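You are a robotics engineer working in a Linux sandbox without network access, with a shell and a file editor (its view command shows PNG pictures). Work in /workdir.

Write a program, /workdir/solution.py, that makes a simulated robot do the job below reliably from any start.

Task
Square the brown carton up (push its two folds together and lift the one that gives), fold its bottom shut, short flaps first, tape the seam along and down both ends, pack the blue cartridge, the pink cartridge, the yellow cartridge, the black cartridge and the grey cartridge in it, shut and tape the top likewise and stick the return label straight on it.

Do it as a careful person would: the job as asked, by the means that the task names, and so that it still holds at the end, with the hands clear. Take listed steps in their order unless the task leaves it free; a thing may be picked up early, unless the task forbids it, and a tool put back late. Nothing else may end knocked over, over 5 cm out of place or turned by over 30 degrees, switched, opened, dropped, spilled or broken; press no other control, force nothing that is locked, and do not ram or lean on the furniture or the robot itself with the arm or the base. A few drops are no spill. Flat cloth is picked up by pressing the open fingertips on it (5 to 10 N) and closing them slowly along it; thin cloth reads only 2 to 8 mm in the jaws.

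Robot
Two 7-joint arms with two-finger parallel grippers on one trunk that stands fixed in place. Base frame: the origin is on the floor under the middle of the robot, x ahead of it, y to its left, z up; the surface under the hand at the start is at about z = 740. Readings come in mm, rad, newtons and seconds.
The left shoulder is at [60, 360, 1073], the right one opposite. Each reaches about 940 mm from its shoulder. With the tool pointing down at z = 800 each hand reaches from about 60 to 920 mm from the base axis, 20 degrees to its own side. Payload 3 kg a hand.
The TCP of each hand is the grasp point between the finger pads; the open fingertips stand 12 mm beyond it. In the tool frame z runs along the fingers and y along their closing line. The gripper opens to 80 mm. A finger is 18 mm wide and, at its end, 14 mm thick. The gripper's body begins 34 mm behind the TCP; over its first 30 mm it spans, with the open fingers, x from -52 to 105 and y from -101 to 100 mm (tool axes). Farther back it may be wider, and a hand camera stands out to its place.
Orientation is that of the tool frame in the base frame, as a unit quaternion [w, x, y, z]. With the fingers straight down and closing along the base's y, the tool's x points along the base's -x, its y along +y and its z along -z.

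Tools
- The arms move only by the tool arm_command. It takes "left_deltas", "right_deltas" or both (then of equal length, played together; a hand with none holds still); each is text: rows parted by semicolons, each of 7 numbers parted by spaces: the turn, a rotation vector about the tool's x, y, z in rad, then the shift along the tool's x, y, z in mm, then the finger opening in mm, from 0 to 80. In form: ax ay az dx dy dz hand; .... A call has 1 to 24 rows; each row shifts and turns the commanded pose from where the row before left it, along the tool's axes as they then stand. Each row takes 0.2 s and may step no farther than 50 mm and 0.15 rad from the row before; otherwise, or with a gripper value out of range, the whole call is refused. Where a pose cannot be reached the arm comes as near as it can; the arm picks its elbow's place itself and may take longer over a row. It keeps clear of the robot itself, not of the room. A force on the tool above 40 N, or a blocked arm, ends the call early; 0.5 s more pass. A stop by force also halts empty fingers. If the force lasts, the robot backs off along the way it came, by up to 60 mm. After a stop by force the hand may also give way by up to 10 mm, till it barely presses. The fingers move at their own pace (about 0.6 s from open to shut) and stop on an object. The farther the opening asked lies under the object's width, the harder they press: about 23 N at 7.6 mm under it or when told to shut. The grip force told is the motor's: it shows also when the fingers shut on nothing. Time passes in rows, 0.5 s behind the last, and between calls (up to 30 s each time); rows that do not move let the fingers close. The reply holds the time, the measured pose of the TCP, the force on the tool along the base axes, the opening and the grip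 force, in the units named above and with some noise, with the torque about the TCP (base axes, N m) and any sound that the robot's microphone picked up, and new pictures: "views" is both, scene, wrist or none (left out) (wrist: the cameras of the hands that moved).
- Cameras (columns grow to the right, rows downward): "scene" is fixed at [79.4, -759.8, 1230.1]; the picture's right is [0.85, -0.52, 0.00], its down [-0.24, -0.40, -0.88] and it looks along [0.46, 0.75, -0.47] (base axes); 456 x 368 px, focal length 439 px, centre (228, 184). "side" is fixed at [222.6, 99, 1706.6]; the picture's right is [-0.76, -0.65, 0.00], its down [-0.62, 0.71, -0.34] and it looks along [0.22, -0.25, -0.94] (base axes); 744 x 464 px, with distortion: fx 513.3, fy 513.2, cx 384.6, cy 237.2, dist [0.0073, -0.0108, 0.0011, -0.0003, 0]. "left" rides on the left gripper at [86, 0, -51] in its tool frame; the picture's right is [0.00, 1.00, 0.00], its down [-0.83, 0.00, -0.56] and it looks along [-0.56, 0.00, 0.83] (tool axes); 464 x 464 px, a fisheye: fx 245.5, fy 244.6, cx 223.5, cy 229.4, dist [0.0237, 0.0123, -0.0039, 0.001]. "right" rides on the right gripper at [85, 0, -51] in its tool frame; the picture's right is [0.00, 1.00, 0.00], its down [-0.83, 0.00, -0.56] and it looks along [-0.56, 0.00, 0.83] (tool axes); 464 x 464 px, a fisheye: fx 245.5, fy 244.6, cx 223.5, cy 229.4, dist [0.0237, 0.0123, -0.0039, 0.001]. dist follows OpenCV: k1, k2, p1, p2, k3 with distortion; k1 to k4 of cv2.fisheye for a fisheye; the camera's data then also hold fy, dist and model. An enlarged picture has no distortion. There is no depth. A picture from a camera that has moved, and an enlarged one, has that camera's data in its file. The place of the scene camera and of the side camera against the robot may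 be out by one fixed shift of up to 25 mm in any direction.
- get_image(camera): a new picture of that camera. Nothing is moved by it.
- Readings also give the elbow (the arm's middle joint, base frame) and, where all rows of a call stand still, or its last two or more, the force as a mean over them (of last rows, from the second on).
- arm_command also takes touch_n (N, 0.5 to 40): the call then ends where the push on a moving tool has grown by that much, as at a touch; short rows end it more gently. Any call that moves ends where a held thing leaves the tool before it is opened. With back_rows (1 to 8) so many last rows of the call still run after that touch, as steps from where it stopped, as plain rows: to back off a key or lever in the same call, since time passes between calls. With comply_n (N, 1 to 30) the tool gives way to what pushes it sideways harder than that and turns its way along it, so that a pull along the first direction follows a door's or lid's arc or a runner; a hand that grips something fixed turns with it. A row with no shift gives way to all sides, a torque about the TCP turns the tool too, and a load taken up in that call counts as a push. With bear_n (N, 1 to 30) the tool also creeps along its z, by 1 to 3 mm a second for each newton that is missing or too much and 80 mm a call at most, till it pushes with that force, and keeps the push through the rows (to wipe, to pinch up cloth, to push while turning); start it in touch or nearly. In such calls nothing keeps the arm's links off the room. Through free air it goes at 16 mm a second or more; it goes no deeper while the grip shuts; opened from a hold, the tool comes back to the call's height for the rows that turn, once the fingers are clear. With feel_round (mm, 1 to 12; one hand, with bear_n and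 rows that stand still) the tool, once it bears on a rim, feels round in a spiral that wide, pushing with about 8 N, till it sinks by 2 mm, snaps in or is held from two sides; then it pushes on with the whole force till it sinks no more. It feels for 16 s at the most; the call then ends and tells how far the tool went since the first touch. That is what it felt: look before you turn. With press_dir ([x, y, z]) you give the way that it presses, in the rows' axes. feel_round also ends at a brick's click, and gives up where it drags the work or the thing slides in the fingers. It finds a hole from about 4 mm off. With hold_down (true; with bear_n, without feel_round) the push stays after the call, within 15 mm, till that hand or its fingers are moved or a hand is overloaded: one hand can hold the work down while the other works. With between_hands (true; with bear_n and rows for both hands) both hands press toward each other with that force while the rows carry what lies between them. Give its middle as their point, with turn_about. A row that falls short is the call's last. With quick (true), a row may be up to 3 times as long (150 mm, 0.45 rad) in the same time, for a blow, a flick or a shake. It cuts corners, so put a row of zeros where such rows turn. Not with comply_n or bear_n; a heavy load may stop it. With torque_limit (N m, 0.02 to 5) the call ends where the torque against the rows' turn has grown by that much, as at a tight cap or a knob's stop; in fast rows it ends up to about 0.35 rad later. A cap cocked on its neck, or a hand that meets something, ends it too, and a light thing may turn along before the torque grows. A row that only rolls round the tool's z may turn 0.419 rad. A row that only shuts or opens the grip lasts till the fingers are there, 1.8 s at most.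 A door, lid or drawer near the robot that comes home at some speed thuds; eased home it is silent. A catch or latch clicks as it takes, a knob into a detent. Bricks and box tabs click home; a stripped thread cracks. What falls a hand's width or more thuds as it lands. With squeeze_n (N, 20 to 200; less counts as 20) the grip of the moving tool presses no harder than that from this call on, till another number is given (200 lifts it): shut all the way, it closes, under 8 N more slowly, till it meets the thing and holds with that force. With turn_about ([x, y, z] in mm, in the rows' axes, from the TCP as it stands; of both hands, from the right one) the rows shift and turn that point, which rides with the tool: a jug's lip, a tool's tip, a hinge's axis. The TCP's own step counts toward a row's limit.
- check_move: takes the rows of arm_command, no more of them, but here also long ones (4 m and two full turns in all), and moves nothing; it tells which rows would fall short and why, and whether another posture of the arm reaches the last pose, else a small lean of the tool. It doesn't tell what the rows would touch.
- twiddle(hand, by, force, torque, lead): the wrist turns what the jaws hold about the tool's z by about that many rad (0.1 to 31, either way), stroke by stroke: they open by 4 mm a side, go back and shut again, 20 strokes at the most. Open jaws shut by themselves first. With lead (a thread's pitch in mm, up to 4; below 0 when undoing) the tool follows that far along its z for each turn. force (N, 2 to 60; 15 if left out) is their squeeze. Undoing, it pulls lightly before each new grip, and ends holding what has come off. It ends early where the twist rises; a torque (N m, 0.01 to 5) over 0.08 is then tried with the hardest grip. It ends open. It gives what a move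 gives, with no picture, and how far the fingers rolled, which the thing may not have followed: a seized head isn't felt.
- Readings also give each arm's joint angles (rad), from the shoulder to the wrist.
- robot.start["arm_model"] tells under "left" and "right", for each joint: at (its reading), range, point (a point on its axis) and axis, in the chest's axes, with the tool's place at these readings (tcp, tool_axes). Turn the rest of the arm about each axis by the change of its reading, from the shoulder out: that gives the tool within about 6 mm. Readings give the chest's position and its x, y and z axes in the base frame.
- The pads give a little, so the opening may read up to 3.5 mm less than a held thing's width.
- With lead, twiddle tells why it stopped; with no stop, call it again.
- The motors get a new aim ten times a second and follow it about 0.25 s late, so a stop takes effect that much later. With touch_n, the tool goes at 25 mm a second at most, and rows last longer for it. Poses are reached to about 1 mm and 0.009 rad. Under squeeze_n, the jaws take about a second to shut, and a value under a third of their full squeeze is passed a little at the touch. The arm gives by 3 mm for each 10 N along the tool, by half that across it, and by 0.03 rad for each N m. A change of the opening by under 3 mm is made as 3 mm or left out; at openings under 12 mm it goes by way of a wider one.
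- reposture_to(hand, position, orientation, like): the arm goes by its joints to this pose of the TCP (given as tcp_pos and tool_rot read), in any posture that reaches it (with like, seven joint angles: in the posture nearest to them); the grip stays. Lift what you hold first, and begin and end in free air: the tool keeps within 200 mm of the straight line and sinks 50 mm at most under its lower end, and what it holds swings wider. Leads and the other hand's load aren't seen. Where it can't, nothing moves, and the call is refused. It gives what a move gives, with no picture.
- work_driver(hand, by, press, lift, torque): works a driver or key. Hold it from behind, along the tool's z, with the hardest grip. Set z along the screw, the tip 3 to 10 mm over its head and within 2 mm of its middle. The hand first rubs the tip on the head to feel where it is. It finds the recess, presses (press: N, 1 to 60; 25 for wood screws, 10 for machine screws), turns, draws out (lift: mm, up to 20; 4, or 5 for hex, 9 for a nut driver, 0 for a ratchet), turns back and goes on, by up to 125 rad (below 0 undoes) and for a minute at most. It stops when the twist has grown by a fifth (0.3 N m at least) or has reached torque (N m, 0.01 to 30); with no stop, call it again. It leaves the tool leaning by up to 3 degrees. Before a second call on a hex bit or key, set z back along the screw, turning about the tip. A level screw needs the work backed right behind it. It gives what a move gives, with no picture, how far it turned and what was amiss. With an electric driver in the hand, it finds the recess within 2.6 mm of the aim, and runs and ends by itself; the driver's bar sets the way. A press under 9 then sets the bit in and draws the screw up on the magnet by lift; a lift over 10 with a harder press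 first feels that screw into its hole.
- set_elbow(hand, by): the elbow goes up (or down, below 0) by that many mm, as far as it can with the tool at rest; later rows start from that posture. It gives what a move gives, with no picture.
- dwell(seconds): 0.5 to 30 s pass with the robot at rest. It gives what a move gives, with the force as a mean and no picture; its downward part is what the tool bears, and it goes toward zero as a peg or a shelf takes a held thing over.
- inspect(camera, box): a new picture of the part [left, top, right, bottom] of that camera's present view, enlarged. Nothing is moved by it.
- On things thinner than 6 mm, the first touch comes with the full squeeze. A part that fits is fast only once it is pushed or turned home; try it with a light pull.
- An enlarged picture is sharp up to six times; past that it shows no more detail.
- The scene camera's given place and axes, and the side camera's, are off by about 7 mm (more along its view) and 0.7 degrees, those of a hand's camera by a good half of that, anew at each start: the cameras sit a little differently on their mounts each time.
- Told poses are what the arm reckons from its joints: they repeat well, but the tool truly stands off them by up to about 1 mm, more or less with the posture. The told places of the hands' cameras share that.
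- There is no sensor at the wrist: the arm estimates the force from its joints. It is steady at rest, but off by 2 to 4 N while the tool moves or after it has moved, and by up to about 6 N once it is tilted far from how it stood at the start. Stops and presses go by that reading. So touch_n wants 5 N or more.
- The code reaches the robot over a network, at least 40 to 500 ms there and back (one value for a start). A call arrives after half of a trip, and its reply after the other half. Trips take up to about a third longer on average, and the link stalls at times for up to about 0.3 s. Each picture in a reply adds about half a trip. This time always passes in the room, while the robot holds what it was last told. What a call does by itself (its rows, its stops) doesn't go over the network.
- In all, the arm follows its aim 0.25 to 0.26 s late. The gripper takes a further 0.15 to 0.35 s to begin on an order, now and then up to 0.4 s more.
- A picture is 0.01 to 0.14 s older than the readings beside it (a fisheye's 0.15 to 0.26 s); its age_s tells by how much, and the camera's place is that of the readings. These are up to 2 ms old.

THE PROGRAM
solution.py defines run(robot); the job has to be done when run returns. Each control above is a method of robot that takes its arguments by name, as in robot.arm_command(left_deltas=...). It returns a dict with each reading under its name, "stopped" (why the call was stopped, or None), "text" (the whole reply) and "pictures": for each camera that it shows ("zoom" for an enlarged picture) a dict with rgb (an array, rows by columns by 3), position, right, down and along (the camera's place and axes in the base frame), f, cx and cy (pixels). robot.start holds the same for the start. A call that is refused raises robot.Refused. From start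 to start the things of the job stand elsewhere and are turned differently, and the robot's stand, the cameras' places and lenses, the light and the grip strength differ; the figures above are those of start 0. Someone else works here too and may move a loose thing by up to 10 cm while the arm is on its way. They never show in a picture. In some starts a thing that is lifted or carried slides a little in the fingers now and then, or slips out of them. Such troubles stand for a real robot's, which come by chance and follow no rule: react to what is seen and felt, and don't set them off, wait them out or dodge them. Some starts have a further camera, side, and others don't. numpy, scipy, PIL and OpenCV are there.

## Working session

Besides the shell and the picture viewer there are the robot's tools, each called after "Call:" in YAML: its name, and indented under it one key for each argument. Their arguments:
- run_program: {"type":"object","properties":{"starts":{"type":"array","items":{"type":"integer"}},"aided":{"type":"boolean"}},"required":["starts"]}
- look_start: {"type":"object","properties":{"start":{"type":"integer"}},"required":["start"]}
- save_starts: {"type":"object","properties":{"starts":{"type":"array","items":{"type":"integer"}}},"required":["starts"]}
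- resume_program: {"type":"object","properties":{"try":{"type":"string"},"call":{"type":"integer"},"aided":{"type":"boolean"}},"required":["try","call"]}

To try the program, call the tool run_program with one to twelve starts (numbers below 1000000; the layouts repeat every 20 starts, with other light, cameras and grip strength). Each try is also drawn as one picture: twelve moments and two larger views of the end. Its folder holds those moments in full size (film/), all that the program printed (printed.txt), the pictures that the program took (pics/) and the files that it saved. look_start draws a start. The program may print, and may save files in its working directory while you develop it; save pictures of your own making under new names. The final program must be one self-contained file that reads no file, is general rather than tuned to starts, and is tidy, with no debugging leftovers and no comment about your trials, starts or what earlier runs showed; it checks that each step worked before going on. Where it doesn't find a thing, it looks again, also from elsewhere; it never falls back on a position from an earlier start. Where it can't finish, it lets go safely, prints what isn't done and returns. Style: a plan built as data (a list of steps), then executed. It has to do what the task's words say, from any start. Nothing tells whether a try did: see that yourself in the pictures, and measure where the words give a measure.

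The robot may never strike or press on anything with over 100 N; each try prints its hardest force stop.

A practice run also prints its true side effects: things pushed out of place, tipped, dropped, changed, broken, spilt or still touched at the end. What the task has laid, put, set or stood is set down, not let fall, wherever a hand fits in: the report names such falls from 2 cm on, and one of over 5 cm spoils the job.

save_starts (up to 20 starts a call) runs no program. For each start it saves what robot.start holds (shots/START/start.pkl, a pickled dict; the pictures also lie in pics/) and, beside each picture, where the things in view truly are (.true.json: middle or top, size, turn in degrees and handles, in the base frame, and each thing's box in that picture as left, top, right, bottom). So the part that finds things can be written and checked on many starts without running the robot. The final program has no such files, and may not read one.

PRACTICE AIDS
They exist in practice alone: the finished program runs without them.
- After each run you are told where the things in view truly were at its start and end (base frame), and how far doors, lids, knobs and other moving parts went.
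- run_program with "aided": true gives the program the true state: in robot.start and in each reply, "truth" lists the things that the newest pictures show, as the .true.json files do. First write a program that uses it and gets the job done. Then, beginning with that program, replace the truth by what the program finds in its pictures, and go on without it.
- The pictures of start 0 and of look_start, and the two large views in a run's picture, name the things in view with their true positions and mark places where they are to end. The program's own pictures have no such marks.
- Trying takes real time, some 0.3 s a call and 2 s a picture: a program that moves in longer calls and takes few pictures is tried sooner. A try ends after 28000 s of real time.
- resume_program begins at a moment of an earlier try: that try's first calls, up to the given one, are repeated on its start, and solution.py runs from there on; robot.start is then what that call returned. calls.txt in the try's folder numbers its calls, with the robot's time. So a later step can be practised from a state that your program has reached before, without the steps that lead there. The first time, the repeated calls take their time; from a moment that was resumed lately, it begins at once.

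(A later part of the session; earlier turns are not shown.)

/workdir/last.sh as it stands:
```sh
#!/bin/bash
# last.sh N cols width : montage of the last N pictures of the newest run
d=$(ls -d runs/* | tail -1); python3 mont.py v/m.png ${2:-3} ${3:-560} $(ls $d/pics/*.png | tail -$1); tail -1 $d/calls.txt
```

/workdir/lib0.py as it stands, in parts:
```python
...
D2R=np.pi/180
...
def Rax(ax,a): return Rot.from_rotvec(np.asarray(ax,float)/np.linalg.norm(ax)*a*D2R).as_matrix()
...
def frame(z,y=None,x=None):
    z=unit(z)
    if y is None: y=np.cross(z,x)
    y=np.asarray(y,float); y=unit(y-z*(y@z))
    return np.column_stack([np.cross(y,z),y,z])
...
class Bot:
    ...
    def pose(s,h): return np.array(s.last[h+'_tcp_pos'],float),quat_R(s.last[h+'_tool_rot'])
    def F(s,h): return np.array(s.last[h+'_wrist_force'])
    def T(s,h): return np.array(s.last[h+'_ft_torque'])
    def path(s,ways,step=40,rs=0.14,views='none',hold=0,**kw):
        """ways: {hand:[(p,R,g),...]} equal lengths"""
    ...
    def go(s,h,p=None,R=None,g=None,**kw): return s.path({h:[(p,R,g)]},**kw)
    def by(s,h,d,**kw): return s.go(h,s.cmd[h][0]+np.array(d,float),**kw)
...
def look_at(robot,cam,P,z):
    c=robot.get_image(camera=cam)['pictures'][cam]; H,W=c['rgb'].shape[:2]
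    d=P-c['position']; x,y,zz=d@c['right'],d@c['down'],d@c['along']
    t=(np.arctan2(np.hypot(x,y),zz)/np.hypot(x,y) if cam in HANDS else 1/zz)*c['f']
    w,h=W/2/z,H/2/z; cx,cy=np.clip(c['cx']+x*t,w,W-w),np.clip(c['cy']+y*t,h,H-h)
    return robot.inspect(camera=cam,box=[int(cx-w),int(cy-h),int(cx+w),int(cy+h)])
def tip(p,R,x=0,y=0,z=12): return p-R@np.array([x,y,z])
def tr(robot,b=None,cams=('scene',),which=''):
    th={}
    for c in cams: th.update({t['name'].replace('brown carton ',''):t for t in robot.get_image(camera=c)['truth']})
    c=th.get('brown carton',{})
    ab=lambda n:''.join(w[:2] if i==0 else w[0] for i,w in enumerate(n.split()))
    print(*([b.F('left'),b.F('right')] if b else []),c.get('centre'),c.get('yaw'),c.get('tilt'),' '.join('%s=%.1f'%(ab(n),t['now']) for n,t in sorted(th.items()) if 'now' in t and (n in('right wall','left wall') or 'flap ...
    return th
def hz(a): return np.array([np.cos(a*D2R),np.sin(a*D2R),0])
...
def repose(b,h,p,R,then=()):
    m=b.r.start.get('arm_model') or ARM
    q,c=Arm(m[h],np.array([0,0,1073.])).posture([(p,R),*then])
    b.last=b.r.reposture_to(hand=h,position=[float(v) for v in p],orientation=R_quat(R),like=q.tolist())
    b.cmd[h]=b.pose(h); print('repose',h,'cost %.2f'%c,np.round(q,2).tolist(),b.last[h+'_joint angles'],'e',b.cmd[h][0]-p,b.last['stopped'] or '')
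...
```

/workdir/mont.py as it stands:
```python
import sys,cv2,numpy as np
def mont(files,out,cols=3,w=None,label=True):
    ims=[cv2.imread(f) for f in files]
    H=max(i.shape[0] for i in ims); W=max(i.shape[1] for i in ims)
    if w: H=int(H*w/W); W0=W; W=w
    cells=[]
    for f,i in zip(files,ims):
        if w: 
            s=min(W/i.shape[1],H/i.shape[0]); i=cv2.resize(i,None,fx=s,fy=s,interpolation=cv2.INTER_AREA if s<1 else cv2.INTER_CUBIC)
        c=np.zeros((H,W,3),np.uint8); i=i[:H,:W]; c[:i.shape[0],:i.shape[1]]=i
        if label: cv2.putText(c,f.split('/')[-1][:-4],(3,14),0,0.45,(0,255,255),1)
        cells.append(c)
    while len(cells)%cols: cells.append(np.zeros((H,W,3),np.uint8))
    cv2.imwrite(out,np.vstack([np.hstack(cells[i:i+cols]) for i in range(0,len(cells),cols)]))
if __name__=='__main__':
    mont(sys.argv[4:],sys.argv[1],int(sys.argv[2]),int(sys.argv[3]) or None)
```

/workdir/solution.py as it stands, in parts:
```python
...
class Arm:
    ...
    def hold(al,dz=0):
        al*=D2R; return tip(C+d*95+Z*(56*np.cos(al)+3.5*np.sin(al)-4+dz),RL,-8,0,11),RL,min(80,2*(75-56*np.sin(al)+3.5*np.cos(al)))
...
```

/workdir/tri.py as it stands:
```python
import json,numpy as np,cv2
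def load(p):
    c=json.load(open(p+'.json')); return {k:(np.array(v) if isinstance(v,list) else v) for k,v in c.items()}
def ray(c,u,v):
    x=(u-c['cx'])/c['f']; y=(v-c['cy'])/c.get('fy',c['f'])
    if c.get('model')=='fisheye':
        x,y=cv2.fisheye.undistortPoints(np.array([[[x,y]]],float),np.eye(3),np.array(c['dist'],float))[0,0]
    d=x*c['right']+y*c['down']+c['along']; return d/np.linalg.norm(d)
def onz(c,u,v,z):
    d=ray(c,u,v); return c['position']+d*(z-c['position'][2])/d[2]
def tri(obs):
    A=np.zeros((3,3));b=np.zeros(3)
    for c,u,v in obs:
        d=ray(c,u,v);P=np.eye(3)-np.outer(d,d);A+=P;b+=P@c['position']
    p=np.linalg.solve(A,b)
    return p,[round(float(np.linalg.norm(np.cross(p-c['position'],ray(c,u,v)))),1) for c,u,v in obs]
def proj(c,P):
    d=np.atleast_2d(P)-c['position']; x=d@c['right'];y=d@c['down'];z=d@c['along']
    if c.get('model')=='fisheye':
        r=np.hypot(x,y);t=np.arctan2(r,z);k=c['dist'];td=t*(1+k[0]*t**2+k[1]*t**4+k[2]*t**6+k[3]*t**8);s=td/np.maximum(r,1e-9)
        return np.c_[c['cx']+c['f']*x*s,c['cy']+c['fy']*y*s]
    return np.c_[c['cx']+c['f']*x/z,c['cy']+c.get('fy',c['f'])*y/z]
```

View /workdir/v/m.png

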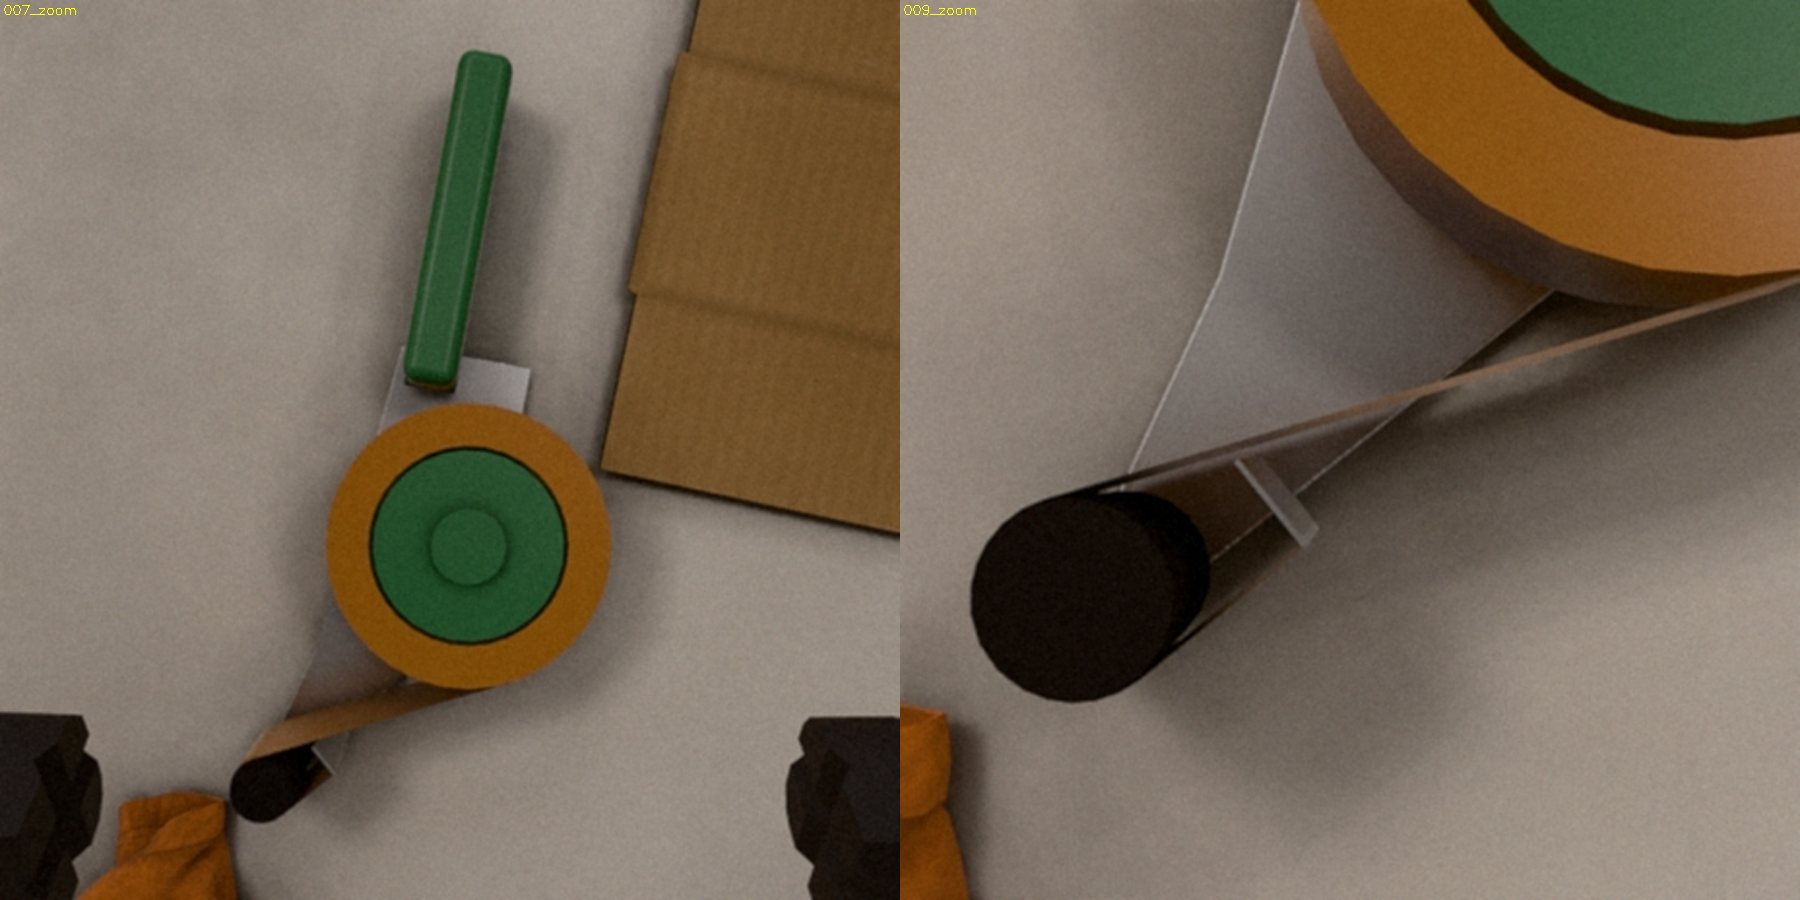

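```bash
cd /workdir; python3 - <<'E'
exec(open('/workdir/lib0.py').read())
from tri import *
a=hz(-10); bb=np.cross(Z,a); H=np.array([421.6,-520,0])
for name,o,pts in (('009_zoom',900,[(1122,490,742),(1222,272,742),(1300,5,742),(1555,292,742),(1210,562,742),(1073,598,793),(1312,540,793),(1238,462,793)]),('007_zoom',0,[(402,347,742),(530,369,742),(310,668,742),(469,547,793),(260,792,793)])):
    c=load('runs/003_start0/pics/'+name)
    for u,v,z in pts:
        X=onz(c,(u-o)*464/900,v*464/900,z)-H; A,B=X@a,X@bb
        print(name,(u,v),'a,b',round(A,1),round(B,1),'ahead,above',round((-(A-225)-(B+34))/1.414),round((-(A-225)+(B+34))/1.414))
E
```

```text
009_zoom (1122, 490) a,b 212.7 -35.0 ahead,above 9 8
009_zoom (1222, 272) a,b 180.1 -26.5 ahead,above 26 37
009_zoom (1300, 5) a,b 141.3 -22.4 ahead,above 51 67
009_zoom (1555, 292) a,b 174.6 20.0 ahead,above -3 74
009_zoom (1210, 562) a,b 220.5 -21.0 ahead,above -6 12
009_zoom (1073, 598) a,b 223.4 -32.1 ahead,above 0 2
009_zoom (1312, 540) a,b 212.2 -6.8 ahead,above -10 28
009_zoom (1238, 462) a,b 205.0 -16.5 ahead,above 2 26
007_zoom (402, 347) a,b 47.1 -13.0 ahead,above 111 141
007_zoom (530, 369) a,b 46.7 41.4 ahead,above 73 179
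007_zoom (310, 668) a,b 186.1 -27.2 ahead,above 23 32
007_zoom (469, 547) a,b 119.6 27.6 ahead,above 31 118
007_zoom (260, 792) a,b 221.5 -31.9 ahead,above 1 4
```

```bash
cd /workdir; tail -20 runs/030_start0/calls.txt | tr '\n' ';'
cat > exp16.py <<'E'
def run(robot):
    b=Bot(robot); b.grip={'left':38.,'right':0.}; b.verbose=2
    C=np.array([479.5,-179.5,921.]); d=hz(200); zt=hz(110)
    def G(s,z,lean=10):
        R=Rax(np.cross(Z,d),lean)@frame(zt,x=Z); return C+d*s+Z*z-R@np.array([-182,-32,-2.]),R
    b.go('right',*G(-145,40),hold=3)
    b.go('right',*G(-138,-45),step=15,hold=3)
    for s in (-128,-125,-122): b.go('right',*G(s,-45),step=4,hold=3)
    look_at(robot,'side',C-d*100,4)
    for z in (-25,-5): b.go('right',*G(-122,z),step=4,hold=3)
    look_at(robot,'side',C-d*100,4)
    b.path({'right':[G(-111-11*np.cos(t),-2+11*np.sin(t)) for t in np.linspace(0,np.pi/2,6)]},hold=3)
    for s in (-90,-60): b.go('right',*G(s,9),step=5,hold=3)
    look_at(robot,'side',C-d*100,4)
    robot.get_image(camera='left');look_at(robot,'scene',C-d*100,4)
    th=tr(robot,b,('side','left'),which='bottom'); print(list(th))
E
cat lib0.py exp16.py > solution.py
```

```text
140 291.8 s arm_command;141 294.4 s reposture_to;142 299.1 s reposture_to;143 300.5 s arm_command;144 305.1 s arm_command;145 305.3 s get_image;146 309.2 s arm_command;147 309.5 s get_image;148 309.8 s inspect;149 310.2 s get_image;150 310.6 s inspect;151 313.9 s arm_command;152 315.8 s arm_command;153 317.4 s arm_command;154 319.0 s arm_command;155 319.3 s get_image;156 319.7 s get_image;157 320.1 s get_image;158 320.5 s inspect;159 320.9 s get_image;
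```

Call:
resume_program:
  try: "030_start0"
  call: 146
  aided: true

```text
start 0: the program ran to its end; ended at 336 s after 21 calls; force stops 0; side effects: return carton back bottom is still touched; return carton front bottom is still touched; return gun is still touched; picture: runs/031_start0/film.png
truly, at the start (base frame, mm): brown carton middle [444.0, -182.0, 742.0], turned -102.0 degrees; blue cartridge middle [345.0, 84.0, 764.0], turned -92.0 degrees; brown carton inside top [400.0, -173.0, 818.0], turned -102.0 degrees; pink cartridge middle [400.0, 80.0, 764.0], turned -97.0 degrees; yellow cartridge middle [456.0, 77.0, 764.0], turned -93.0 degrees; black cartridge middle [512.0, 73.0, 764.0], turned -91.0 degrees; grey cartridge middle [568.0, 69.0, 764.0], turned -96.0 degrees; return label middle [496.0, 255.0, 815.0], turned -115.0 degrees; label feeder middle [526.0, 241.0, 777.0], turned -115.0 degrees; brown carton left top flap middle [534.0, -165.0, 748.0], turned to 0.0 degrees (shut 90.0, open 0.0); brown carton front top flap middle [531.0, -200.0, 742.0], turned to 0.0 degrees (shut 90.0, open 0.0); brown carton left wall middle [451.0, -148.0, 748.0], turned to 2.0 degrees (shut 90.0, open 0.0); brown carton back top flap middle [501.0, -347.0, 751.0], turned to 0.0 degrees (shut 90.0, open 0.0); brown carton back wall middle [414.0, -329.0, 751.0], turned to 178.0 degrees (shut 90.0, open 0.0); brown carton right top flap middle [490.0, -381.0, 744.0], turned to -0.0 degrees (shut 90.0, open 0.0); brown carton left bottom flap middle [368.0, -131.0, 748.0], turned to 0.0 degrees (shut 90.0, open 0.0)
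truly, at the end (base frame, mm): brown carton middle [451.0, -107.0, 866.0], turned -159.0 degrees; blue cartridge middle [345.0, 84.0, 764.0], turned -92.0 degrees; brown carton inside top [478.0, -179.0, 911.0], turned -159.0 degrees; pink cartridge middle [400.0, 80.0, 764.0], turned -97.0 degrees; yellow cartridge middle [456.0, 77.0, 764.0], turned -93.0 degrees; black cartridge middle [512.0, 73.0, 764.0], turned -91.0 degrees; grey cartridge middle [568.0, 69.0, 764.0], turned -96.0 degrees; return label middle [496.0, 255.0, 815.0], turned -115.0 degrees; brown carton right bottom flap middle [409.0, -205.0, 913.0], turned to 89.7 degrees (shut 90.0, open 0.0); brown carton right wall middle [374.0, -218.0, 866.0], turned to 89.8 degrees (shut 90.0, open 0.0); green tape gun middle [555.0, -140.0, 1078.0], turned 76.0 degrees; brown carton back bottom flap middle [492.0, -215.0, 917.0], turned to 89.6 degrees (shut 90.0, open 0.0); brown carton front bottom flap middle [465.0, -143.0, 917.0], turned to 90.0 degrees (shut 90.0, open 0.0); brown carton back wall middle [505.0, -251.0, 866.0], turned to 90.2 degrees (shut 90.0, open 0.0); brown carton right top flap middle [374.0, -218.0, 781.0], turned to 0.0 degrees (shut 90.0, open 0.0); brown carton left bottom flap middle [547.0, -153.0, 913.0], turned to 89.7 degrees (shut 90.0, open 0.0)
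truly, parts that move: brown carton left top flap turns from 90 (shut) to 0 (open) degrees: 0 at the start, 0 to 0 on the way, 0 at the end; brown carton front top flap turns from 90 (shut) to 0 (open) degrees: 0 at the start, 0 to 0 on the way, 0 at the end; brown carton left wall turns from 90 (shut) to 0 (open) degrees: 2 at the start, 2 to 89.6 on the way, 89.6 at the end; brown carton back top flap turns from 90 (shut) to 0 (open) degrees: 0 at the start, 0 to 0 on the way, 0 at the end; brown carton back wall turns from 90 (shut) to 0 (open) degrees: 178 at the start, 90.1 to 178 on the way, 90.2 at the end; brown carton right top flap turns from 90 (shut) to 0 (open) degrees: -0 at the start, -0 to -0 on the way, 0 at the end; brown carton left bottom flap turns from 90 (shut) to 0 (open) degrees: 0 at the start, 0 to 89.7 on the way, 89.7 at the end; brown carton back bottom flap turns from 90 (shut) to 0 (open) degrees: 40.4 at the start, 40.4 to 89.6 on the way, 89.6 at the end
r [ 615.  -128.  1145.8] e [0.  0.1 0. ] F [ 0.1  2.9 -5.7] T [-0.38, 0.02, 0.14] g 22.1 
r [ 608.5 -130.5 1061.9] e [ 0.1 -0.   1.1] F [ 0.9  3.7 -4.9] T [-0.4, 0.07, 0.26] g 22.1 
r [ 599.3 -133.8 1061.2] e [0.3 0.1 0.4] F [ 1.   3.9 -6.5] T [-0.09, 0.16, 0.18] g 22.1 
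r [ 596.3 -134.7 1061.6] e [0.1 0.2 0.8] F [ 3.   3.7 -6.7] T [-0.04, -0.04, 0.18] g 22.1 
r [ 593.8 -135.6 1061.3] e [0.4 0.3 0.5] F [ 5.   5.1 -6.9] T [0.13, -0.32, 0.12] g 22.1 
r [ 593.6 -135.6 1081.2] e [0.2 0.3 0.4] F [ 2.3  4.8 -6.9] T [-0.08, -0.37, -0.24] g 22.1 
r [ 594.2 -135.6 1101.2] e [0.8 0.3 0.4] F [ 1.3  3.8 -5.6] T [-0.13, -0.01, -0.02] g 22.1 
r [ 583.4 -140.1 1115.1] e [ 0.4 -0.4  0.3] F [ 1.1  3.6 -5.8] T [-0.2, 0.16, 0.24] g 22.1 
r [ 563.6 -146.6 1115. ] e [0.3 0.3 0.2] F [ 0.9  3.3 -3. ] T [-0.1, 0.2, 0.07] g 22.1 
r [ 535.2 -156.8 1115.2] e [0.1 0.3 0.4] F [ 1.4  3.3 -2.7] T [-0.03, 0.2, 0.12] g 22.1 
[-0.4  0.4  6.5] [ 1.4  3.3 -2.7] [451.0, -107.0, 866.0] -159.0 90 babf=89.6 frbf=90.0 lebf=89.7 ribf=89.7 riw=89.8
['brown carton', 'blue cartridge', 'inside', 'pink cartridge', 'yellow cartridge', 'black cartridge', 'grey cartridge', 'return label', 'right bottom flap', 'right wall', 'green tape gun', 'back bottom flap', 'front bottom flap', 'back wall', 'right top flap', 'left bottom flap']
```

```bash
cd /workdir; ./last.sh 11 4 480
```

```text
167 335.7 s get_image
```

View /workdir/v/m.png

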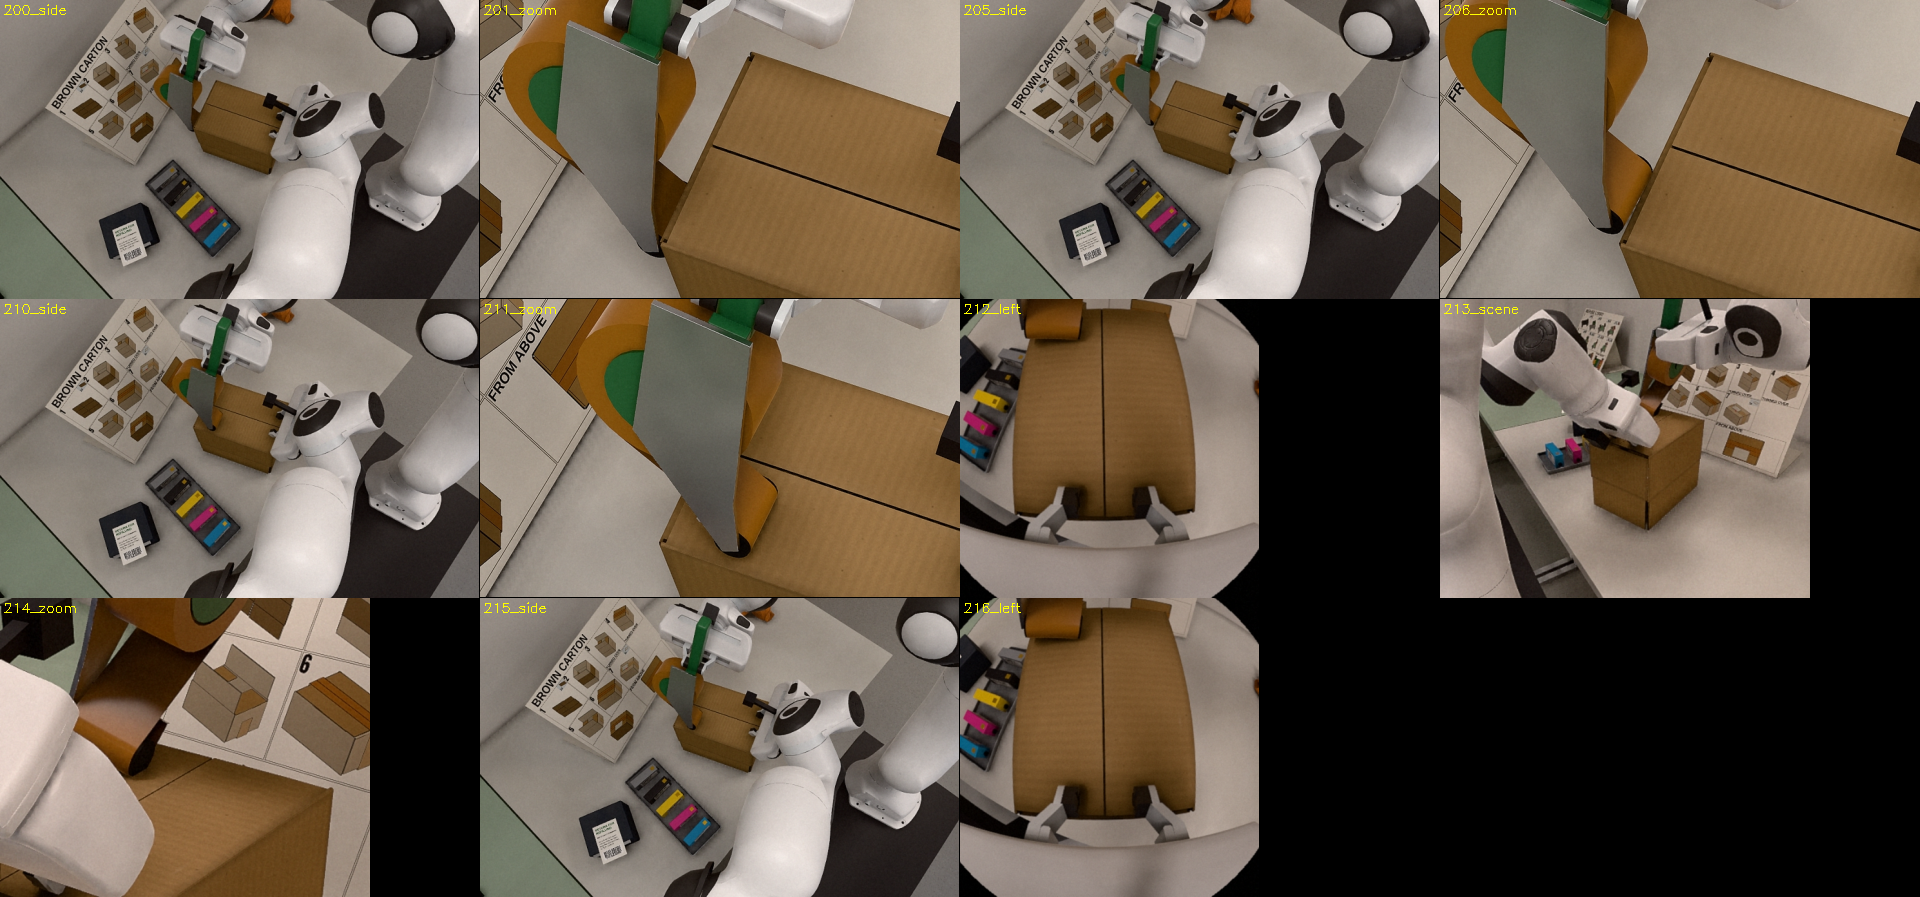

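```bash
cd /workdir
cat > exp17.py <<'E'
def run(robot):
    b=Bot(robot); b.grip={'left':60.,'right':60.}; b.verbose=False
    def gun():
        t=[t for c in('right','side') for t in robot.get_image(camera=c)['truth'] if 'gun' in t['name']][0]; return t
    repose(b,'right',*b.cmd['right'])
    for ag,z,be in((52,772,0),(52,767,0),(55,771,0),(50,771,14)):
        t=gun(); a=hz(t['yaw']); H=np.array(t['centre'])-84.7*a-17*np.cross(Z,a); H[2]=z
        R=frame(-Z*np.cos(be*D2R)+a*np.sin(be*D2R),x=-a); g=H+ag*a
        b.go('right',g+Z*50,R,45); b.go('right',g,step=15,hold=3); F0=b.F('right'); T0=b.T('right')
        b.go('right',g=0,hold=4); b.by('right',Z*30,step=8); b.by('right',Z*100,step=30,hold=3); t=gun()
        print(ag,z,be,'F0',F0,'F',b.F('right'),'T',np.round(b.T('right')-T0,2).tolist(),b.last['right_grip_width'],b.last['right_finger_force'],np.array(t['centre'])-b.pose('right')[0],t['tilt'],t['foot_top_z'])
        b.by('right',-Z*70,step=30); b.by('right',-Z*59,step=8); b.go('right',g=45,hold=3); b.by('right',Z*80)
E
cat lib0.py exp17.py > solution.py
```

```text
(no output)
```

Call:
resume_program:
  try: "027_start0"
  call: 135
  aided: true

```text
start 0: the program ran to its end; ended at 353 s after 53 calls; force stops 1, the hardest at 40 N; side effects: none; picture: runs/032_start0/film.png
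truly, at the start (base frame, mm): brown carton middle [444.0, -182.0, 742.0], turned -102.0 degrees; blue cartridge middle [345.0, 84.0, 764.0], turned -92.0 degrees; brown carton inside top [400.0, -173.0, 818.0], turned -102.0 degrees; pink cartridge middle [400.0, 80.0, 764.0], turned -97.0 degrees; yellow cartridge middle [456.0, 77.0, 764.0], turned -93.0 degrees; black cartridge middle [512.0, 73.0, 764.0], turned -91.0 degrees; grey cartridge middle [568.0, 69.0, 764.0], turned -96.0 degrees; return label middle [496.0, 255.0, 815.0], turned -115.0 degrees; label feeder middle [526.0, 241.0, 777.0], turned -115.0 degrees; brown carton left top flap middle [534.0, -165.0, 748.0], turned to 0.0 degrees (shut 90.0, open 0.0); brown carton front top flap middle [531.0, -200.0, 742.0], turned to 0.0 degrees (shut 90.0, open 0.0); brown carton left wall middle [451.0, -148.0, 748.0], turned to 2.0 degrees (shut 90.0, open 0.0); brown carton back top flap middle [501.0, -347.0, 751.0], turned to 0.0 degrees (shut 90.0, open 0.0); brown carton back wall middle [414.0, -329.0, 751.0], turned to 178.0 degrees (shut 90.0, open 0.0); brown carton right top flap middle [490.0, -381.0, 744.0], turned to -0.0 degrees (shut 90.0, open 0.0); brown carton left bottom flap middle [368.0, -131.0, 748.0], turned to 0.0 degrees (shut 90.0, open 0.0)
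truly, at the end (base frame, mm): brown carton middle [453.0, -107.0, 866.0], turned -160.0 degrees; blue cartridge middle [345.0, 84.0, 764.0], turned -92.0 degrees; brown carton inside top [480.0, -179.0, 911.0], turned -160.0 degrees; pink cartridge middle [400.0, 80.0, 764.0], turned -97.0 degrees; yellow cartridge middle [456.0, 77.0, 764.0], turned -93.0 degrees; black cartridge middle [512.0, 73.0, 764.0], turned -91.0 degrees; grey cartridge middle [568.0, 69.0, 764.0], turned -96.0 degrees; return label middle [496.0, 255.0, 815.0], turned -115.0 degrees; green tape gun middle [470.0, -518.0, 769.0], turned -23.0 degrees; brown carton left bottom flap middle [548.0, -153.0, 916.0], turned to 86.4 degrees (shut 90.0, open 0.0); brown carton left wall middle [584.0, -140.0, 866.0], turned to 89.6 degrees (shut 90.0, open 0.0); brown carton back bottom flap middle [497.0, -228.0, 946.0], turned to 40.4 degrees (shut 90.0, open 0.0); brown carton front bottom flap middle [461.0, -131.0, 946.0], turned to 41.0 degrees (shut 90.0, open 0.0); brown carton back wall middle [506.0, -252.0, 866.0], turned to 90.4 degrees (shut 90.0, open 0.0); brown carton right bottom flap middle [410.0, -205.0, 916.0], turned to 86.3 degrees (shut 90.0, open 0.0); brown carton left top flap middle [584.0, -140.0, 782.0], turned to 0.0 degrees (shut 90.0, open 0.0)
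truly, parts that move: brown carton left top flap turns from 90 (shut) to 0 (open) degrees: 0 at the start, 0 to 0 on the way, 0 at the end; brown carton front top flap turns from 90 (shut) to 0 (open) degrees: 0 at the start, 0 to 0 on the way, 0 at the end; brown carton left wall turns from 90 (shut) to 0 (open) degrees: 2 at the start, 2 to 89.6 on the way, 89.6 at the end; brown carton back top flap turns from 90 (shut) to 0 (open) degrees: 0 at the start, 0 to 0 on the way, 0 at the end; brown carton back wall turns from 90 (shut) to 0 (open) degrees: 178 at the start, 90.4 to 178 on the way, 90.4 at the end; brown carton right top flap turns from 90 (shut) to 0 (open) degrees: -0 at the start, -0 to -0 on the way, -0 at the end; brown carton left bottom flap turns from 90 (shut) to 0 (open) degrees: 0 at the start, 0 to 86.4 on the way, 86.4 at the end; brown carton back bottom flap turns from 90 (shut) to 0 (open) degrees: 40.4 at the start, 40.4 to 40.4 on the way, 40.4 at the end
repose right cost 0.01 [-0.4, -0.26, -0.0, 2.51, 0.01, 0.9, -0.23] [-0.407, -0.26, 0.009, 2.508, 0.012, 0.894, -0.236] e [ 0.1 -0.3  0. ] 
52 772 0 F0 [ 0.4  0.4 -1. ] F [ 0.8 -0.6 -3.6] T [0.19, 0.4, -0.14] 21.9 23.1 [34.8 10.8 -2.8] 0 [870.0, 928.0]
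52 767 0 F0 [ 0.2 -0.1  0.8] F [ 0.3  0.1 -4.1] T [-0.05, 0.13, -0.19] 22.1 22.9 [36.  10.7  1.5] 0 [868.0, 928.0]
55 771 0 F0 [0.5 1.  0.5] F [ 0.8 -0.2 -4. ] T [0.12, 0.26, 0.01] 22.1 23.0 [32.8 11.9 -1.8] 0 [870.0, 928.0]
r [ 469.5 -529.3  901.3] e [-0.4  0.4  0.3] F [0.9 0.6 0. ] g 0.0 stopped in row 6 (right hand): the held thing left the tool; the commanded pose is now the measured one
50 771 14 F0 [0.7 0.4 0.1] F [0.9 0.6 0. ] T [-0.01, 0.02, -0.11] 0.0 18.3 [  -0.5   11.3 -132.3] 0 [740.0, 798.0]
r [ 468.9 -528.9  808. ] e [-0.6  0.4 35.7] F [ 1.4 -0.8 -0.7] g 0.0 stopped in row 5 (right hand): the force on the tool passed its limit at 40 N (the readings are from after the stop); the commanded pose is now the measured one
```

```bash
cd /workdir
cat > exp16.py <<'E'
def run(robot):
    b=Bot(robot); b.grip={'left':60.,'right':60.}; b.verbose=False
    C=np.array([480,-179.5,921.]); d=hz(200); zt=hz(110)
    def G(s,z,lean=10):
        R=Rax(np.cross(Z,d),lean)@frame(zt,x=Z); return C+d*s+Z*z-R@np.array([-169,-32,1.]),R
    a=hz(-10); g=np.array([421.6,-520,770])+54*a
    b.go('right',g+Z*50,None,45); b.go('right',g,step=15); b.go('right',g=0,hold=4); b.by('right',Z*30,step=8); b.by('right',Z*270,step=30)
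    RL=frame(-Z*np.cos(.7)-d*np.sin(.7),x=-d)
    def hold(al,dz=0):
        al*=D2R; return tip(C+d*95+Z*(56*np.cos(al)+3.5*np.sin(al)-4+dz),RL,-8,0,11),RL,min(80,2*(75-56*np.sin(al)+3.5*np.cos(al)))
    repose(b,'left',*hold(41,120)[:2]); b.go('left',*hold(41,10))
    b.path({'left':[hold(t) for t in range(41,91,4)]+[hold(90,-4)]},step=5,hold=3); tr(robot,b,which='bottom')
    b.verbose=2
    b.go('right',*G(-145,70),hold=3); robot.get_image(camera='left')
    b.go('right',*G(-138,-45),step=15,hold=3)
    for s in (-128,-125,-122): b.go('right',*G(s,-45),step=4,hold=3)
    look_at(robot,'side',C-d*100,4)
    for z in (-25,-5): b.go('right',*G(-122,z),step=4,hold=3)
    look_at(robot,'side',C-d*100,4)
    b.path({'right':[G(-112-10*np.cos(t),-2+10*np.sin(t)) for t in np.linspace(0,np.pi/2,6)]},hold=3)
    for s in (-90,-60): b.go('right',*G(s,8),step=5,hold=3)
    look_at(robot,'side',C-d*100,4)
    look_at(robot,'scene',C-d*100,4)
    th=tr(robot,b,('side','left'),which='bottom'); print(list(th))
E
cat lib0.py exp16.py > solution.py
```

```text
(no output)
```

Call:
resume_program:
  try: "032_start0"
  call: 136
  aided: true

```text
start 0: the program ran to its end; ended at 333 s after 30 calls; force stops 0; side effects: return carton back bottom is still touched; return carton front bottom is still touched; return gun is still touched; picture: runs/033_start0/film.png
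truly, at the start (base frame, mm): brown carton middle [444.0, -182.0, 742.0], turned -102.0 degrees; blue cartridge middle [345.0, 84.0, 764.0], turned -92.0 degrees; brown carton inside top [400.0, -173.0, 818.0], turned -102.0 degrees; pink cartridge middle [400.0, 80.0, 764.0], turned -97.0 degrees; yellow cartridge middle [456.0, 77.0, 764.0], turned -93.0 degrees; black cartridge middle [512.0, 73.0, 764.0], turned -91.0 degrees; grey cartridge middle [568.0, 69.0, 764.0], turned -96.0 degrees; return label middle [496.0, 255.0, 815.0], turned -115.0 degrees; label feeder middle [526.0, 241.0, 777.0], turned -115.0 degrees; brown carton left top flap middle [534.0, -165.0, 748.0], turned to 0.0 degrees (shut 90.0, open 0.0); brown carton front top flap middle [531.0, -200.0, 742.0], turned to 0.0 degrees (shut 90.0, open 0.0); brown carton left wall middle [451.0, -148.0, 748.0], turned to 2.0 degrees (shut 90.0, open 0.0); brown carton back top flap middle [501.0, -347.0, 751.0], turned to 0.0 degrees (shut 90.0, open 0.0); brown carton back wall middle [414.0, -329.0, 751.0], turned to 178.0 degrees (shut 90.0, open 0.0); brown carton right top flap middle [490.0, -381.0, 744.0], turned to -0.0 degrees (shut 90.0, open 0.0); brown carton left bottom flap middle [368.0, -131.0, 748.0], turned to 0.0 degrees (shut 90.0, open 0.0)
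truly, at the end (base frame, mm): brown carton middle [452.0, -107.0, 866.0], turned -160.0 degrees; blue cartridge middle [345.0, 84.0, 764.0], turned -92.0 degrees; brown carton inside top [478.0, -179.0, 911.0], turned -160.0 degrees; pink cartridge middle [400.0, 80.0, 764.0], turned -97.0 degrees; yellow cartridge middle [456.0, 77.0, 764.0], turned -93.0 degrees; black cartridge middle [512.0, 73.0, 764.0], turned -91.0 degrees; grey cartridge middle [568.0, 69.0, 764.0], turned -96.0 degrees; return label middle [496.0, 255.0, 815.0], turned -115.0 degrees; brown carton right bottom flap middle [409.0, -205.0, 913.0], turned to 90.0 degrees (shut 90.0, open 0.0); green tape gun middle [565.0, -147.0, 1081.0], turned 29.0 degrees; brown carton right wall middle [373.0, -218.0, 866.0], turned to 89.7 degrees (shut 90.0, open 0.0); brown carton back bottom flap middle [491.0, -215.0, 917.0], turned to 90.3 degrees (shut 90.0, open 0.0); brown carton front bottom flap middle [465.0, -143.0, 917.0], turned to 90.3 degrees (shut 90.0, open 0.0); brown carton back wall middle [504.0, -251.0, 866.0], turned to 90.3 degrees (shut 90.0, open 0.0); brown carton right top flap middle [373.0, -218.0, 781.0], turned to 0.0 degrees (shut 90.0, open 0.0); brown carton left bottom flap middle [547.0, -154.0, 913.0], turned to 90.0 degrees (shut 90.0, open 0.0)
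truly, parts that move: brown carton left top flap turns from 90 (shut) to 0 (open) degrees: 0 at the start, 0 to 0 on the way, 0 at the end; brown carton front top flap turns from 90 (shut) to 0 (open) degrees: 0 at the start, 0 to 0 on the way, 0 at the end; brown carton left wall turns from 90 (shut) to 0 (open) degrees: 2 at the start, 2 to 89.6 on the way, 89.6 at the end; brown carton back top flap turns from 90 (shut) to 0 (open) degrees: 0 at the start, 0 to 0 on the way, 0 at the end; brown carton back wall turns from 90 (shut) to 0 (open) degrees: 178 at the start, 90.1 to 178 on the way, 90.3 at the end; brown carton right top flap turns from 90 (shut) to 0 (open) degrees: -0 at the start, -0 to -0 on the way, 0 at the end; brown carton left bottom flap turns from 90 (shut) to 0 (open) degrees: 0 at the start, 0 to 90 on the way, 90 at the end; brown carton back bottom flap turns from 90 (shut) to 0 (open) degrees: 40.4 at the start, 40.4 to 90.3 on the way, 90.3 at the end
repose left cost 0.00 [1.23, 0.33, -0.0, 1.65, -0.74, 1.26, -1.3] [1.199, 0.332, 0.03, 1.646, -0.756, 1.271, -1.29] e [ 0.3 -0.5  0.1] 
[ 0.9  0.5 10.5] [ 0.8 -0.3 -4.2] [452.0, -107.0, 866.0] -160.0 90 babf=89.0 frbf=89.2 lebf=89.6 ribf=89.6 riw=89.9
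r [ 620.  -130.3 1162.9] e [ 1.4 -0.2 -0.1] F [ 1.1  3.4 -6.5] T [-0.33, 0.0, 0.06] g 22.1 
r [ 612.  -132.5 1047.6] e [-0.1 -0.  -0.4] F [ 0.   2.6 -6.4] T [-0.13, 0.05, 0.28] g 22.1 
r [ 602.8 -135.8 1047.9] e [ 0.1  0.1 -0.1] F [ 1.7  3.9 -7.1] T [0.01, 0.23, 0.35] g 22.1 
r [ 599.9 -137.5 1047.5] e [ 0.1 -0.6 -0.5] F [ 1.3  3.7 -6. ] T [-0.11, -0.01, 0.12] g 22.1 
r [ 597.6 -138.  1047.7] e [ 0.6 -0.  -0.3] F [ 2.8  4.6 -6. ] T [-0.08, -0.23, 0.04] g 22.1 
r [ 597.4 -138.2 1067.2] e [ 0.4 -0.2 -0.8] F [ 2.   4.  -5.9] T [-0.13, -0.26, -0.26] g 22.1 
r [ 597.9 -137.9 1087.8] e [ 0.9  0.1 -0.2] F [ 2.1  4.5 -6.8] T [-0.07, -0.21, -0.11] g 22.1 
r [ 588.3 -141.5 1101.4] e [ 0.7 -0.1  0.4] F [ 1.7  4.7 -5.7] T [0.23, -0.42, -0.09] g 22.1 
r [ 568.9 -149.3 1102.1] e [ 1.9 -0.4  1.1] er [ 0.6 -1.2 -0.2] F [ 5.   6.  -1.8] T [0.2, -0.62, 0.19] g 23.8 
r [ 539.4 -159.  1104.7] e [0.6 0.2 3.7] F [2.7 2.7 4.3] T [0.12, -0.24, 0.17] g 25.5 
[-0.5 -0.4  6. ] [2.7 2.7 4.3] [452.0, -107.0, 866.0] -160.0 90 babf=90.3 frbf=90.3 lebf=90.0 ribf=90.0 riw=89.7
['brown carton', 'blue cartridge', 'inside', 'pink cartridge', 'yellow cartridge', 'black cartridge', 'grey cartridge', 'return label', 'right bottom flap', 'green tape gun', 'right wall', 'back bottom flap', 'front bottom flap', 'back wall', 'right top flap', 'left bottom flap']
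```

```bash
cd /workdir; d=$(ls -d runs/* | tail -1); python3 mont.py v/m.png 3 560 $(ls $d/pics/*.png | grep -v -e side -e scene| tail -6); tail -32 $d/calls.txt | tr '\n' ';'
```

```text
135 279.3 s get_image;136 282.1 s reposture_to;137 283.9 s arm_command;138 285.4 s arm_command;139 287.8 s arm_command;140 289.4 s arm_command;141 291.9 s arm_command;142 298.4 s reposture_to;143 299.8 s arm_command;144 304.2 s arm_command;145 304.4 s get_image;146 308.5 s arm_command;147 308.8 s get_image;148 311.8 s arm_command;149 313.8 s arm_command;150 315.4 s arm_command;151 316.9 s arm_command;152 317.1 s get_image;153 317.5 s inspect;154 320.0 s arm_command;155 322.3 s arm_command;156 322.6 s get_image;157 323.0 s inspect;158 325.6 s arm_command;159 328.0 s arm_command;160 330.5 s arm_command;161 330.8 s get_image;162 331.2 s inspect;163 331.6 s get_image;164 332.0 s inspect;165 332.4 s get_image;166 332.8 s get_image;
```

View /workdir/v/m.png

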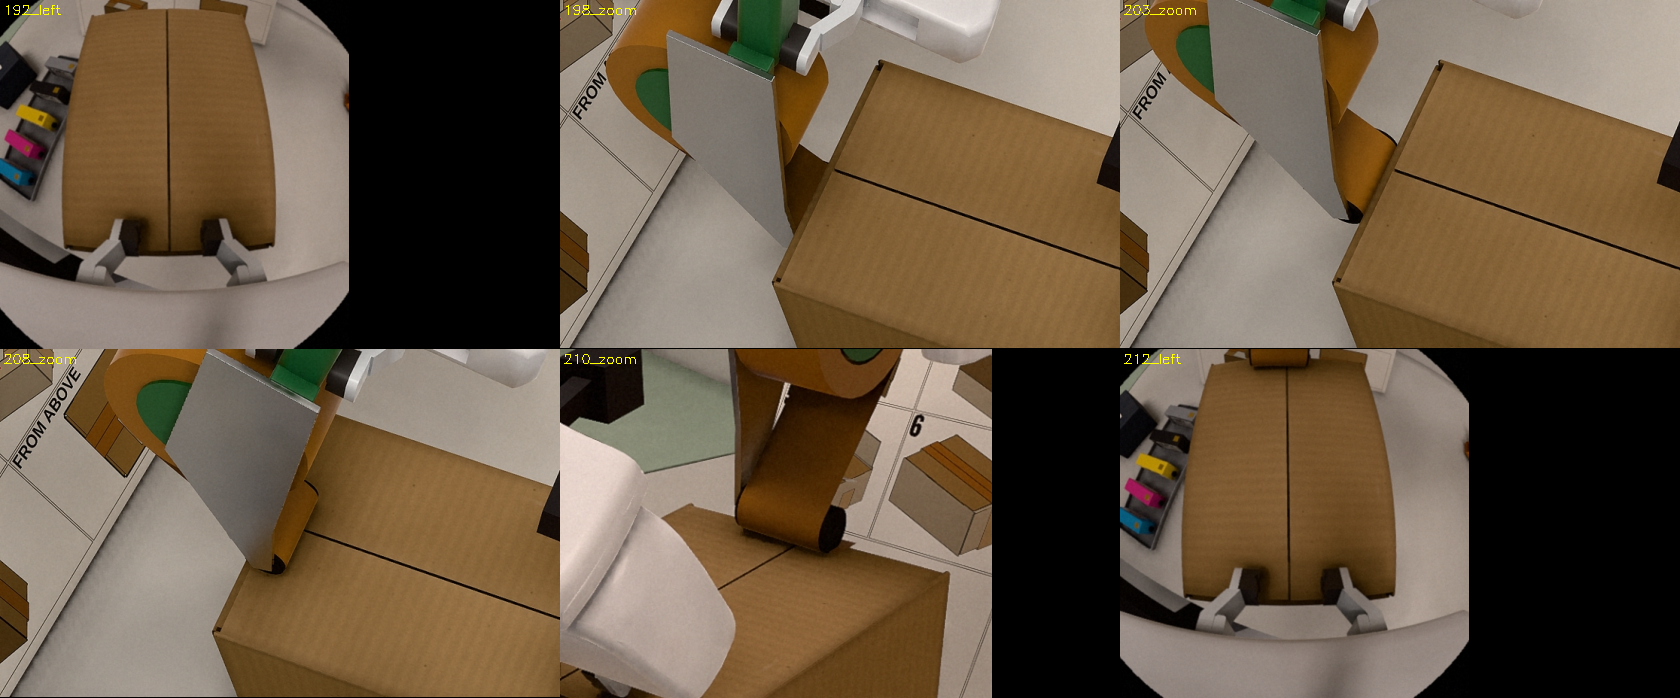

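```bash
cd /workdir; cat > exp18.py <<'E'
def run(robot):
    b=Bot(robot); b.grip={'left':38.,'right':0.}; b.verbose=2
    C=np.array([479,-179.5,921.]); d=hz(200); zt=hz(110)
    def G(s,z,lean=10):
        R=Rax(np.cross(Z,d),lean)@frame(zt,x=Z); return C+d*s+Z*z-R@np.array([-169,-32,1.]),R
    b.path({'right':[G(-110-12*np.cos(t),12*np.sin(t),10-25*t/1.57) for t in np.linspace(0,np.pi/2,6)]},hold=3)
    b.go('right',*G(-100,10,-15),step=5,hold=3)
    for s in (-80,-50,-20,10): b.go('right',*G(s,9,-15),step=5,hold=3)
    look_at(robot,'side',C-d*60,4)
    look_at(robot,'scene',C-d*60,4)
    th=tr(robot,b,('side','left'),which='bottom'); print(list(th))
E
cat lib0.py exp18.py > solution.py; cat > lz.sh <<'E'
#!/bin/bash
d=$(ls -d runs/* | tail -1); python3 mont.py v/m.png ${2:-3} ${3:-560} $(ls $d/pics/*.png | grep -v -e side -e scene| tail -$1); tail -${4:-1} $d/calls.txt | sed 's/arm_command/a/;s/get_image/g/;s/inspect/i/;s/ [0-9.]* s//' | tr '\n' ';'
E
chmod +x lz.sh
```

```text
(no output)
```

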